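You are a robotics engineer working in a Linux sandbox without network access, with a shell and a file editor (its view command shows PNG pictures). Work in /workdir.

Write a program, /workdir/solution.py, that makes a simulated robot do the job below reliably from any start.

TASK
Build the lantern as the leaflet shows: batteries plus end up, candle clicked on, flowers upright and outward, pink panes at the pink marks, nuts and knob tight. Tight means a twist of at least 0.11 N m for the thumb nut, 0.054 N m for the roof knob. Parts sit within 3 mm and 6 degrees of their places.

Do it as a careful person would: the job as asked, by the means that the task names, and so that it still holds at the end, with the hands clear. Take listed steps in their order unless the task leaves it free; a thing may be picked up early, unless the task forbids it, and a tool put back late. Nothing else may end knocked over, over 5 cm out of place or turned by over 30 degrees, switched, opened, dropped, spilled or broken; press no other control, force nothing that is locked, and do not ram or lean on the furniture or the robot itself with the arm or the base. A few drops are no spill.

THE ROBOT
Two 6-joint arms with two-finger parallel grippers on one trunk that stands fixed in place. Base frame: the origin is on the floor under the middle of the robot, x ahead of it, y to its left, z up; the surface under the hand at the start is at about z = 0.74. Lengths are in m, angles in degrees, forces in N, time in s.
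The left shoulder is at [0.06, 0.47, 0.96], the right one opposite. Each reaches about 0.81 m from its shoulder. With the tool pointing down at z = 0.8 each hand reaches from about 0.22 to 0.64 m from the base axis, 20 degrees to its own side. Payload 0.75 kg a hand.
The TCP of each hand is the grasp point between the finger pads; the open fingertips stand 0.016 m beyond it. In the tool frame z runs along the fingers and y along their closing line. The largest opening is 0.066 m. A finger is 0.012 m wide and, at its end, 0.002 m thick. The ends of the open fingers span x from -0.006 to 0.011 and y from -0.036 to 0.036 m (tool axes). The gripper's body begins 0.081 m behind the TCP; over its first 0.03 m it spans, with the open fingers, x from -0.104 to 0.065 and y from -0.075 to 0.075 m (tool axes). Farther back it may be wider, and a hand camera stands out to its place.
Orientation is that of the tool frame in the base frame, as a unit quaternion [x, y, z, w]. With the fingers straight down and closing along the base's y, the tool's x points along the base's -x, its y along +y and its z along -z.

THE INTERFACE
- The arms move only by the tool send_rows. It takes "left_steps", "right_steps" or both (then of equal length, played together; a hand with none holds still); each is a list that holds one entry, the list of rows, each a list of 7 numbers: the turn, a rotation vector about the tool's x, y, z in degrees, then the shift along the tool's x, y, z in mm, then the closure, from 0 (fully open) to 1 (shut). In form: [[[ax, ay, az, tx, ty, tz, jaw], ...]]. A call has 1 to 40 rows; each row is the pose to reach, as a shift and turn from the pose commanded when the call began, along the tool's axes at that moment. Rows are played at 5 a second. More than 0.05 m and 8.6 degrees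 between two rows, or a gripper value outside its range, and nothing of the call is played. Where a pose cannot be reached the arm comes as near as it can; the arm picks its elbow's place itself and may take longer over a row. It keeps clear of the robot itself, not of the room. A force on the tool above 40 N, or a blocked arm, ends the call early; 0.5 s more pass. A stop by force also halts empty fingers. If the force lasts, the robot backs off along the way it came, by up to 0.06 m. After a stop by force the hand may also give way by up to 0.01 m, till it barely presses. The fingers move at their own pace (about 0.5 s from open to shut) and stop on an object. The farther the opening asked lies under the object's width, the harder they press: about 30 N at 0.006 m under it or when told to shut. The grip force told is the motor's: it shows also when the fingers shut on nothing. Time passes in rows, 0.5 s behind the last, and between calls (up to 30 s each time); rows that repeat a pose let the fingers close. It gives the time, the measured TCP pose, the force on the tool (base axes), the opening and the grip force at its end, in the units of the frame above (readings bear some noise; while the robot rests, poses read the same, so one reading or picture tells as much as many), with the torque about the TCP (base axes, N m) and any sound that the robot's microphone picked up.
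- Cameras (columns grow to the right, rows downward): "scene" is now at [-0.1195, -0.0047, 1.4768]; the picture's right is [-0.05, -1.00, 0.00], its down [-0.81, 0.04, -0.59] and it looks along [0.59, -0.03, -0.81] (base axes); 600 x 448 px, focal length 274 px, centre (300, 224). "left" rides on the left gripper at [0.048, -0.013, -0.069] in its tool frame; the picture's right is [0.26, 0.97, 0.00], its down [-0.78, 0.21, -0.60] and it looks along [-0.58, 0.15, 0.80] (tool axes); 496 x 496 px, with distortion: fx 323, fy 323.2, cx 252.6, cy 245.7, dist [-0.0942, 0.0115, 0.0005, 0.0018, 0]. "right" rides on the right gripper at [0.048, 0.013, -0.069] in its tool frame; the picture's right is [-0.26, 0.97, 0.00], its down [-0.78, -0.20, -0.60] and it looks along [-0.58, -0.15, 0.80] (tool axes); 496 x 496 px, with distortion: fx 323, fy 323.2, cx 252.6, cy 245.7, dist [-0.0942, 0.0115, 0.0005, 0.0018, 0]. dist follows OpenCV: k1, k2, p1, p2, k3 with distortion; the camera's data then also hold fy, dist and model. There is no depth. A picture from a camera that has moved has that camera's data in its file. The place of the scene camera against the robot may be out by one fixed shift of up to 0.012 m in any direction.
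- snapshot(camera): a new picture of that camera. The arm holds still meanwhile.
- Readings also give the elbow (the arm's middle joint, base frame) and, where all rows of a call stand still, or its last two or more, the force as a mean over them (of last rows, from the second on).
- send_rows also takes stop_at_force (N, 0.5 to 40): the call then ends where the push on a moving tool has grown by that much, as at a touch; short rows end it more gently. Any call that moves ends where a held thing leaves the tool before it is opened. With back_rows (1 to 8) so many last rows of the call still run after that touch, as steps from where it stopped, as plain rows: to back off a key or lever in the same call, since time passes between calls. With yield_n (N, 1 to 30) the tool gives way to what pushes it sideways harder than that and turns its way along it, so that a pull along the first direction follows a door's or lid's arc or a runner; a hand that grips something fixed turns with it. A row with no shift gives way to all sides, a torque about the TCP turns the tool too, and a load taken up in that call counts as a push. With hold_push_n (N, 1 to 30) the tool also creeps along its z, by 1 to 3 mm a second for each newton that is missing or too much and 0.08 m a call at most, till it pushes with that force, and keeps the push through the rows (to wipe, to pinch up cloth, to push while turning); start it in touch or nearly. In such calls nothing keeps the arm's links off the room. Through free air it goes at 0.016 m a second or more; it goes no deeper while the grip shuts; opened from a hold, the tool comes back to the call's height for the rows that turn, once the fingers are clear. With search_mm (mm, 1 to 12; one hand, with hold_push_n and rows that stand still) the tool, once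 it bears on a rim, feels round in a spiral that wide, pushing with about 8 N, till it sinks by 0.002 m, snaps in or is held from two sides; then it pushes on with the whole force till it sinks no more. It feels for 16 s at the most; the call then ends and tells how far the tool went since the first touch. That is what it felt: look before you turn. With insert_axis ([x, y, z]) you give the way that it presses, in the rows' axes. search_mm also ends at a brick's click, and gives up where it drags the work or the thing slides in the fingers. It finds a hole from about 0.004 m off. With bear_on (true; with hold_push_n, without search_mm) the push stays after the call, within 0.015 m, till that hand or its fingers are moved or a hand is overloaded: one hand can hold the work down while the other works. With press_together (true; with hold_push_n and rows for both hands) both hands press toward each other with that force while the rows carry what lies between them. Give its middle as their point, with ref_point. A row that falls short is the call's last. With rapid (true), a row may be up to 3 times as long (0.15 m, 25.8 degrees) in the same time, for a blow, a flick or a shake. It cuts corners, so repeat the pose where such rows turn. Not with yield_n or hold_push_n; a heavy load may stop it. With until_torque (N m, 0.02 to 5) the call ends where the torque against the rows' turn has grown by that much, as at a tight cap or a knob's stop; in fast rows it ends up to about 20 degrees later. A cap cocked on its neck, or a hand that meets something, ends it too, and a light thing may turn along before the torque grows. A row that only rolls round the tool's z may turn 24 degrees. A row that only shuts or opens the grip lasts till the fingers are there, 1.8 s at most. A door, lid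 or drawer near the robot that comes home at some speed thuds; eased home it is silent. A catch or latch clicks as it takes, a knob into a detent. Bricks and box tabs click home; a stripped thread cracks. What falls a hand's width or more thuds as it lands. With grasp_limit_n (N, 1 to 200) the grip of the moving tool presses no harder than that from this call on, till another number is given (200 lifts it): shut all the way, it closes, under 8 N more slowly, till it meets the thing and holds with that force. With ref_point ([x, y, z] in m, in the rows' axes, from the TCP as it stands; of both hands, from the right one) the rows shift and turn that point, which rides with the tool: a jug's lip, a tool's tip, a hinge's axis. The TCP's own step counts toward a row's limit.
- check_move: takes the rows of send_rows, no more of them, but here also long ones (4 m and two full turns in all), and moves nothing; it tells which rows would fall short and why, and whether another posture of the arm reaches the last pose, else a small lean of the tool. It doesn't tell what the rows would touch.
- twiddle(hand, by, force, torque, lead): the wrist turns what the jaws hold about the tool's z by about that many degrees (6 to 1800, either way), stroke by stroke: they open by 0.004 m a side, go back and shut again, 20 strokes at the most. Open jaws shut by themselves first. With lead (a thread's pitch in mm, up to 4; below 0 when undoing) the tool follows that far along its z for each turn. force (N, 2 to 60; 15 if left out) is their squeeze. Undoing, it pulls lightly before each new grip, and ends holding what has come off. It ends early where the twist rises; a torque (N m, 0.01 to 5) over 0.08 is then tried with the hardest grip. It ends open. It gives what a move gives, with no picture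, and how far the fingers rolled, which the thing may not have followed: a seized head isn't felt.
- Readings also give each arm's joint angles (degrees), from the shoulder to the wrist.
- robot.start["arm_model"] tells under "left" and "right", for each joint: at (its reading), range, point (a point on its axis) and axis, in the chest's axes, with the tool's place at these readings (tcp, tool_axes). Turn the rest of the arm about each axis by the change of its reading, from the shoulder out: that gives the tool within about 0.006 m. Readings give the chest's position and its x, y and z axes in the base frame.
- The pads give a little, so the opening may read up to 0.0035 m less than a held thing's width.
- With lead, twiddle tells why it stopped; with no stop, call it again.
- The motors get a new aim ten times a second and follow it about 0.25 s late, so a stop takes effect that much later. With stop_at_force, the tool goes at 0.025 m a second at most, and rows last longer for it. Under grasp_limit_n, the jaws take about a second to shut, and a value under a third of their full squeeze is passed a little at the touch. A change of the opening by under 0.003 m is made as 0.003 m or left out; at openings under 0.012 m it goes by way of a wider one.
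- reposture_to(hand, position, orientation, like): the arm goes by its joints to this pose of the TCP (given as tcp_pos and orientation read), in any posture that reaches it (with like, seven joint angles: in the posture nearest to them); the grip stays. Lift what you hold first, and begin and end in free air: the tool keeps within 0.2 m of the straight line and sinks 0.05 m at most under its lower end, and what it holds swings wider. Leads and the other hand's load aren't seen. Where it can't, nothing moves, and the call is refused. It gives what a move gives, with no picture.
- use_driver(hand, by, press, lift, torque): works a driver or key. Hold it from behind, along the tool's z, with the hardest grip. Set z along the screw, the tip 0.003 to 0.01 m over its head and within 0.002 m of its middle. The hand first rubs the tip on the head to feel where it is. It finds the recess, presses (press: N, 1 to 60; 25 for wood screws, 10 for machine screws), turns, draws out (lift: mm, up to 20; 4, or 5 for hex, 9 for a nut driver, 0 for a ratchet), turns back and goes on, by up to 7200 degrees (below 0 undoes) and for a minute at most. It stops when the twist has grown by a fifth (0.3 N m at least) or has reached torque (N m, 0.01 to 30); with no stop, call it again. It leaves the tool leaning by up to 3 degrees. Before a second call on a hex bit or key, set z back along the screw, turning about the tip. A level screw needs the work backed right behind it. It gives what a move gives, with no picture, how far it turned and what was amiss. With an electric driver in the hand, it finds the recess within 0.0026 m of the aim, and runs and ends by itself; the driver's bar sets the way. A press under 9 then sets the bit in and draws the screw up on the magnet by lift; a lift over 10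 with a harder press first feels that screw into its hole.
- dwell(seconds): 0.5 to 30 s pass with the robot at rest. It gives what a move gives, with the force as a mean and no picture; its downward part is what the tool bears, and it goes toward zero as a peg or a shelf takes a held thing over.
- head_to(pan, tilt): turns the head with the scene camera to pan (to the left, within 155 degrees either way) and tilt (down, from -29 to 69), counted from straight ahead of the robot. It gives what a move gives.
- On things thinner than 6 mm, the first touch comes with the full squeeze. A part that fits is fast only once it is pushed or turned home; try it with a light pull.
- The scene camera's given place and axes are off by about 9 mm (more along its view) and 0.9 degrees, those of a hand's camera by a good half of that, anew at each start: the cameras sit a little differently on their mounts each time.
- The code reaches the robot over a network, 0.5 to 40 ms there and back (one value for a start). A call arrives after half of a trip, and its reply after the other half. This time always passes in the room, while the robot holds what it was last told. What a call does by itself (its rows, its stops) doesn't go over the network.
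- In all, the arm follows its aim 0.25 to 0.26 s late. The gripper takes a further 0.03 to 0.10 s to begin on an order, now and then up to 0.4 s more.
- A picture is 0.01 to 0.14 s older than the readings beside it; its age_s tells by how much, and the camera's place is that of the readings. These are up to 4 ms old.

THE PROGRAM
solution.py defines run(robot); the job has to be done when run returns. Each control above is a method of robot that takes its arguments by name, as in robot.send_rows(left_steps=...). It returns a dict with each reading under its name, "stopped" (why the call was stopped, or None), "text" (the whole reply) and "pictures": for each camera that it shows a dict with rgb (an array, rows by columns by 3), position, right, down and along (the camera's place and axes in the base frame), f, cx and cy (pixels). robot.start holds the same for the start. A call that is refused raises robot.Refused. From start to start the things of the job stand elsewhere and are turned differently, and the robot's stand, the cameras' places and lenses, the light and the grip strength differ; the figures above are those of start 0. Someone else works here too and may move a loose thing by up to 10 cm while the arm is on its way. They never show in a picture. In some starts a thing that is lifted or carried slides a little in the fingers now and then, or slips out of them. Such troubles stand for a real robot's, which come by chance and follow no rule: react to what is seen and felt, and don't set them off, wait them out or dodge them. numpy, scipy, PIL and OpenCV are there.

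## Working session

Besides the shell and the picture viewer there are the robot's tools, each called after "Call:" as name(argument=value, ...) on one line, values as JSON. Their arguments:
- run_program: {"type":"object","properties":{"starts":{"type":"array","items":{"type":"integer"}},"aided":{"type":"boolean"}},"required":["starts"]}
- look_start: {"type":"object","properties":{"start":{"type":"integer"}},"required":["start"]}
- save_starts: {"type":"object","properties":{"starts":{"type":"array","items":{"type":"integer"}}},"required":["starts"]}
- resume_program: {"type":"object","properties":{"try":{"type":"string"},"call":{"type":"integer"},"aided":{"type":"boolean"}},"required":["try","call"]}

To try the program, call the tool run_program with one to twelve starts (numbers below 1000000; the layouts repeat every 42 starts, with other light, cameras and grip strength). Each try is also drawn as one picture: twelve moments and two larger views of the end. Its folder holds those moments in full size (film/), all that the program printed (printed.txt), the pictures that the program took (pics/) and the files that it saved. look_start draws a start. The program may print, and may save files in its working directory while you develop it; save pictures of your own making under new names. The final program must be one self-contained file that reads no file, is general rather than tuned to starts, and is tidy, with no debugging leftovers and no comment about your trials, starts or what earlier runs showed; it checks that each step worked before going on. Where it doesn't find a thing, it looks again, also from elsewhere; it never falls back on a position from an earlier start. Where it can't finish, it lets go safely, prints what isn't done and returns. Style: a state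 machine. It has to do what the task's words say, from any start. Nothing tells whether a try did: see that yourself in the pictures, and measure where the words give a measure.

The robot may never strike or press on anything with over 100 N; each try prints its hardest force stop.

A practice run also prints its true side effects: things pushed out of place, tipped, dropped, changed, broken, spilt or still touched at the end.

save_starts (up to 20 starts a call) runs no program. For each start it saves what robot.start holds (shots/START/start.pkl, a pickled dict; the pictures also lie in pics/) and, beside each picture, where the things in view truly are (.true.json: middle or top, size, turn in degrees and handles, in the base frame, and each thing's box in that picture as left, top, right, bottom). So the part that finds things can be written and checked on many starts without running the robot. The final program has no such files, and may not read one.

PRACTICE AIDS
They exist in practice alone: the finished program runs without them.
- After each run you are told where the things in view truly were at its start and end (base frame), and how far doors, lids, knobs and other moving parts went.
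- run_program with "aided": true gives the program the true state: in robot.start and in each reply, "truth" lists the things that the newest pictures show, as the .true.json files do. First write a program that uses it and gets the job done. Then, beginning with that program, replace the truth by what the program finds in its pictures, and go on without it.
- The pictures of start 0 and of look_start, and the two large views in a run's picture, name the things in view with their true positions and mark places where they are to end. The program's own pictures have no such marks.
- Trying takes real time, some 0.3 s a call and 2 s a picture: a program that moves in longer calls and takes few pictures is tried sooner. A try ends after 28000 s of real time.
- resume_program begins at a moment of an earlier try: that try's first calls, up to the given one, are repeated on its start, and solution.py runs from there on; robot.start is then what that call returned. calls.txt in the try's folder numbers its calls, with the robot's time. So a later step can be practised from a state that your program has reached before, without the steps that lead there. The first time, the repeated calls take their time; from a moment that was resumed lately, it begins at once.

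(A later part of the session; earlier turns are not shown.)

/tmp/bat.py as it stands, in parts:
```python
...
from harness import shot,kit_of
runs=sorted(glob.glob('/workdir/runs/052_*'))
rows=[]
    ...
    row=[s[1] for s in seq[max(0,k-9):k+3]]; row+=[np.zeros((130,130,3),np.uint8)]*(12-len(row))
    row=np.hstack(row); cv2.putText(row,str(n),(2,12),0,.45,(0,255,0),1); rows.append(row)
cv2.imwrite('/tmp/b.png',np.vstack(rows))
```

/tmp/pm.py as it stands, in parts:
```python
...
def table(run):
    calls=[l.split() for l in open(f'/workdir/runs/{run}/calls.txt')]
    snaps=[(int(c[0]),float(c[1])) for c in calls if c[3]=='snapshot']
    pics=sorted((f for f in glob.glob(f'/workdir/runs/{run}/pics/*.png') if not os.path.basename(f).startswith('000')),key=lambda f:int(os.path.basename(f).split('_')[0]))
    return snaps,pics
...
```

View /tmp/b.png

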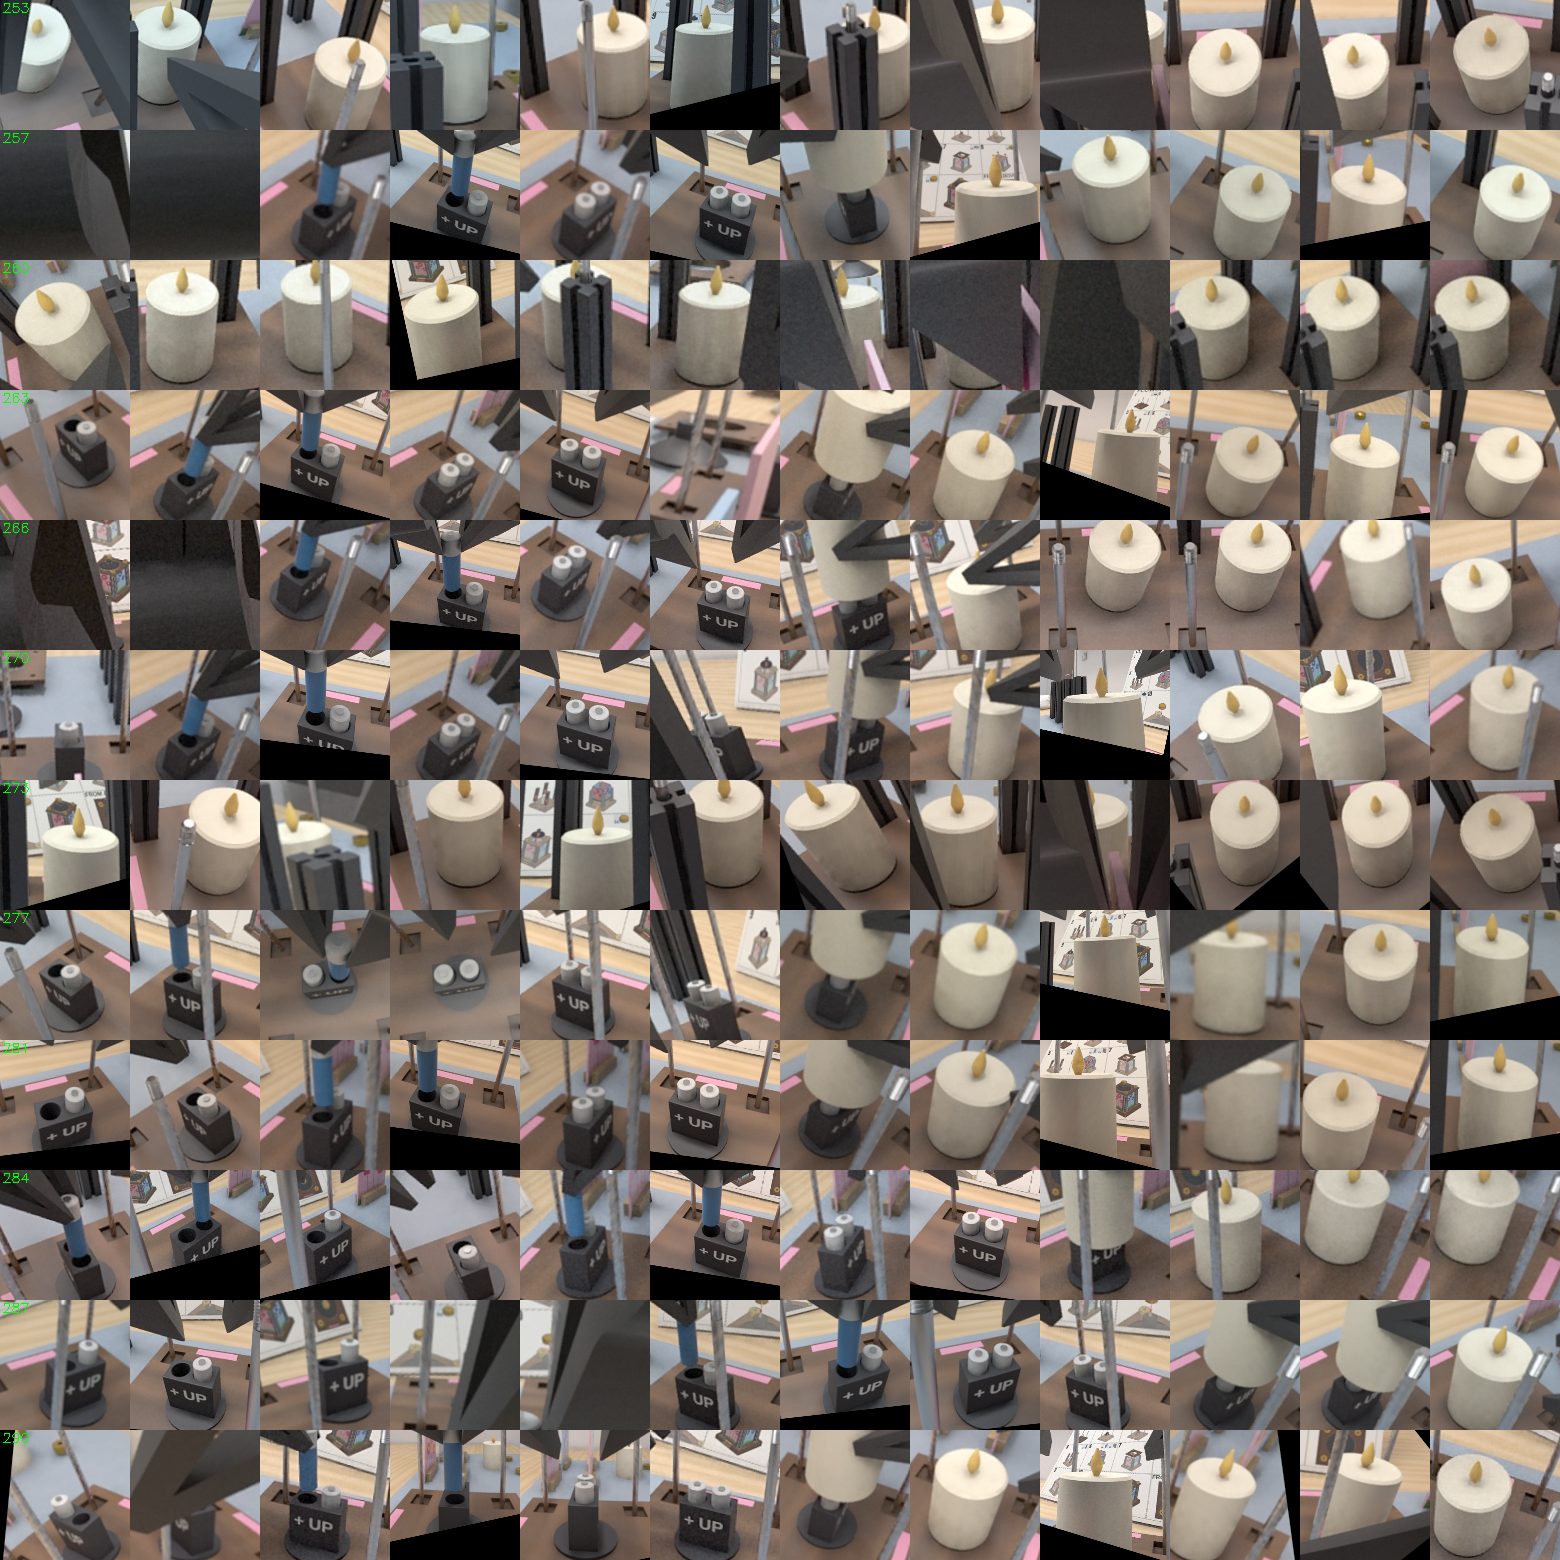

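```bash
cd /workdir; sed -e "s|runs=sorted(glob.glob('/workdir/runs/052_\*'))|runs=['/workdir/runs/052_start%d'%n for n in (253,260,273)]|" -e "s|row=\[s\[1\] for s in seq\[max(0,k-9):k+3\]\].*|row=[s[1] for s in seq[:36]]; row+=[np.zeros((130,130,3),np.uint8)]*(36-len(row))|" -e "s|row=np.hstack(row);|row=np.vstack([np.hstack(row[i:i+12]) for i in (0,12,24)]);|" /tmp/bat.py > /tmp/bat2.py; python /tmp/bat2.py
python - <<'E'
calls=[l.split() for l in open('/workdir/runs/052_start257/calls.txt')]
# list check_move calls (start of moves) late in the run
print([(c[0],int(float(c[1]))) for c in calls if c[3]=='check_move' and 2150<float(c[1])<3150])
E
```

```text
[('1288', 2307), ('1290', 2311), ('1293', 2315), ('1297', 2322), ('1308', 2337), ('1312', 2350), ('1315', 2355), ('1336', 2381), ('1338', 2386), ('1340', 2392), ('1343', 2398), ('1379', 2475), ('1381', 2477), ('1384', 2479), ('1420', 2556), ('1422', 2558), ('1425', 2560), ('1461', 2637), ('1463', 2639), ('1466', 2641), ('1502', 2719), ('1504', 2721), ('1507', 2723), ('1627', 2992), ('1629', 2997), ('1632', 3001), ('1636', 3009), ('1644', 3021), ('1647', 3031), ('1650', 3034), ('1662', 3048), ('1664', 3052), ('1667', 3055), ('1671', 3063), ('1681', 3079), ('1685', 3096), ('1688', 3101), ('1715', 3131), ('1717', 3137), ('1720', 3145)]
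```

View /tmp/b.png

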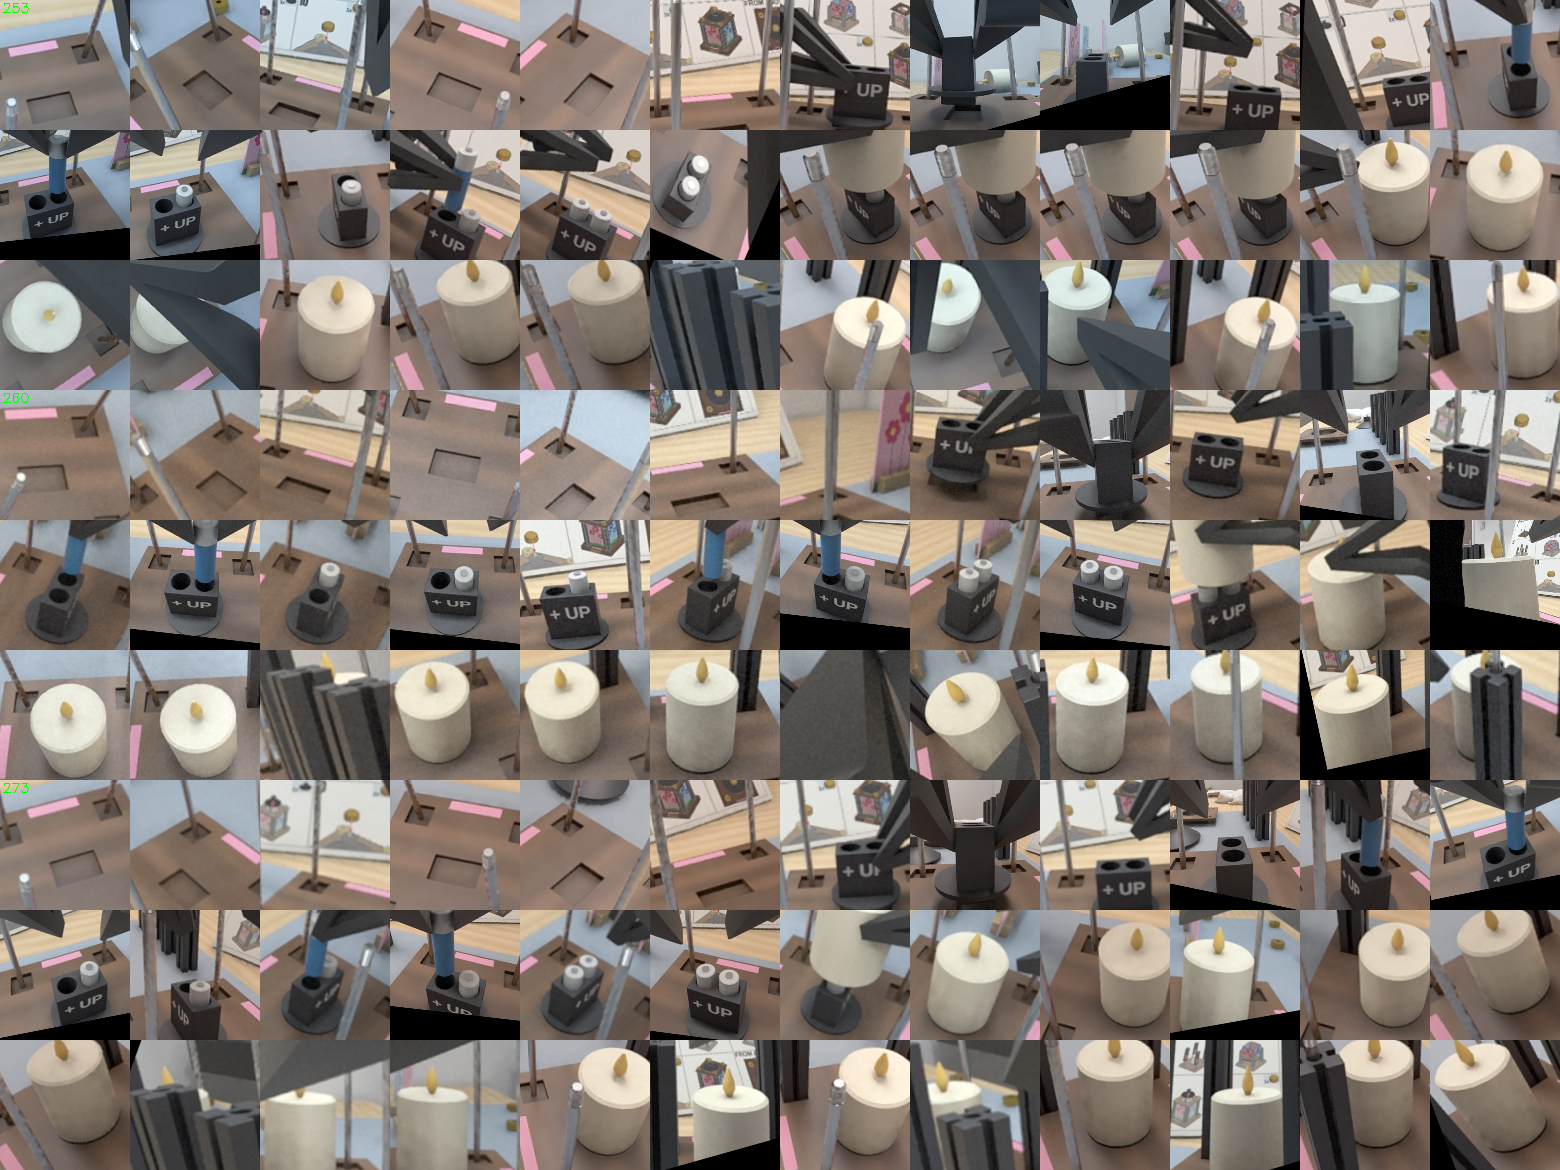

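```bash
cd /workdir; cat > /tmp/nut.py <<'E'
import sys,json,os,numpy as np,cv2
sys.path.insert(0,'/tmp'); from pm import table
run,a,b=sys.argv[1],int(sys.argv[2]),int(sys.argv[3]); P=np.array(list(map(float,sys.argv[4:7])))
snaps,pics=table(run); out=[]
for s,f in zip(snaps,pics):
    if not a<=s[0]<=b: continue
    j=json.load(open(f[:-4]+'.json')); d=P-np.array(j['position']); z=d@j['along']; u=j['cx']+j['f']*(d@j['right'])/z; v=j['cy']+j['f']*(d@j['down'])/z
    im=cv2.imread(f); h=0.032*j['f']/z; up=np.array([j['right'][2],j['down'][2]]); ang=np.degrees(np.arctan2(up[0],-up[1]))
    M=cv2.getRotationMatrix2D((float(u),float(v)),ang,80/h); M[:,2]+=(80-u,80-v)
    c=cv2.warpAffine(im,M,(160,160),flags=cv2.INTER_CUBIC); c=np.uint8(255*(c/255.)**.7); cv2.putText(c,str(s[0])+f[-9],(2,12),0,.45,(0,255,0),1); out.append(c)
out+=[np.zeros((160,160,3),np.uint8)]*(-len(out)%10)
cv2.imwrite('/tmp/b.png',np.vstack([np.hstack(out[i:i+10]) for i in range(0,len(out),10)]))
E
python /tmp/nut.py 052_start257 1310 1580 0.425 -0.045 0.903
```

```text
(no output)
```

View /tmp/b.png

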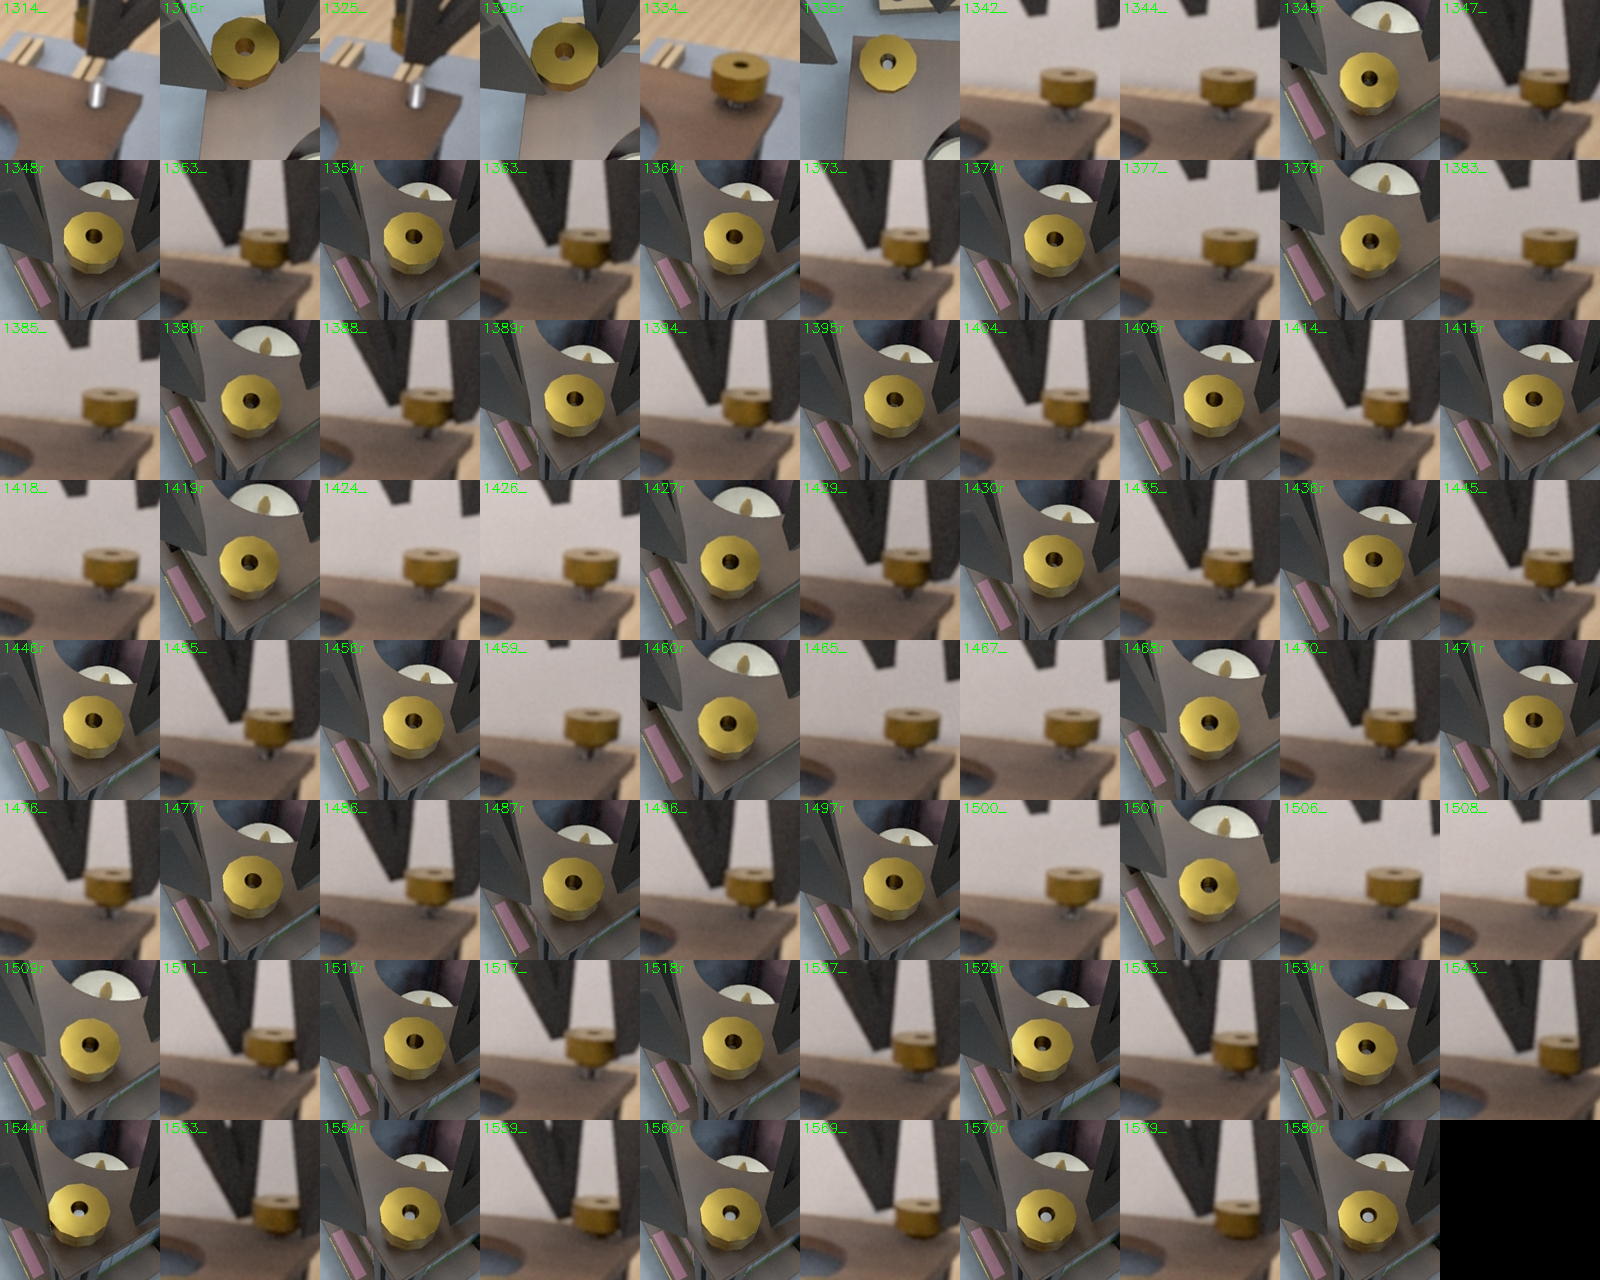

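```bash
cd /workdir; cmp solution.py runs/052_start290/solution.py && echo "identical to the file that ran"; grep -nE "note\(|open\(|pickle|traceback|truth|aided|TODO|/workdir|start [0-9]|trial" solution.py; grep -nE "^(import|from) " solution.py; grep -h "Trouble" runs/052_*/printed.txt | sort | uniq -c; grep -h "twist" runs/052_*/printed.txt | awk '{k=$3; v=$(NF-2); if(!(k in lo)||v<lo[k])lo[k]=v; if(v>hi[k])hi[k]=v} END{for(k in lo)print k,lo[k],hi[k]}'
```

```text
identical to the file that ran
6:import copy
7:import itertools
8:from functools import cached_property
10:import cv2
11:import numpy as np
12:from scipy.linalg import block_diag
13:from scipy.ndimage import minimum_filter1d
14:from scipy.spatial import ConvexHull
15:from scipy.spatial.transform import Rotation
      1 Trouble: the arm does not reach
      5 Trouble: the thumb nut does not run down its thread
      4 Trouble: the thumb nut is not where it was
      2 Trouble: the top frame is not seated
nut 0.19 0.35
knob 0.12 0.27
```

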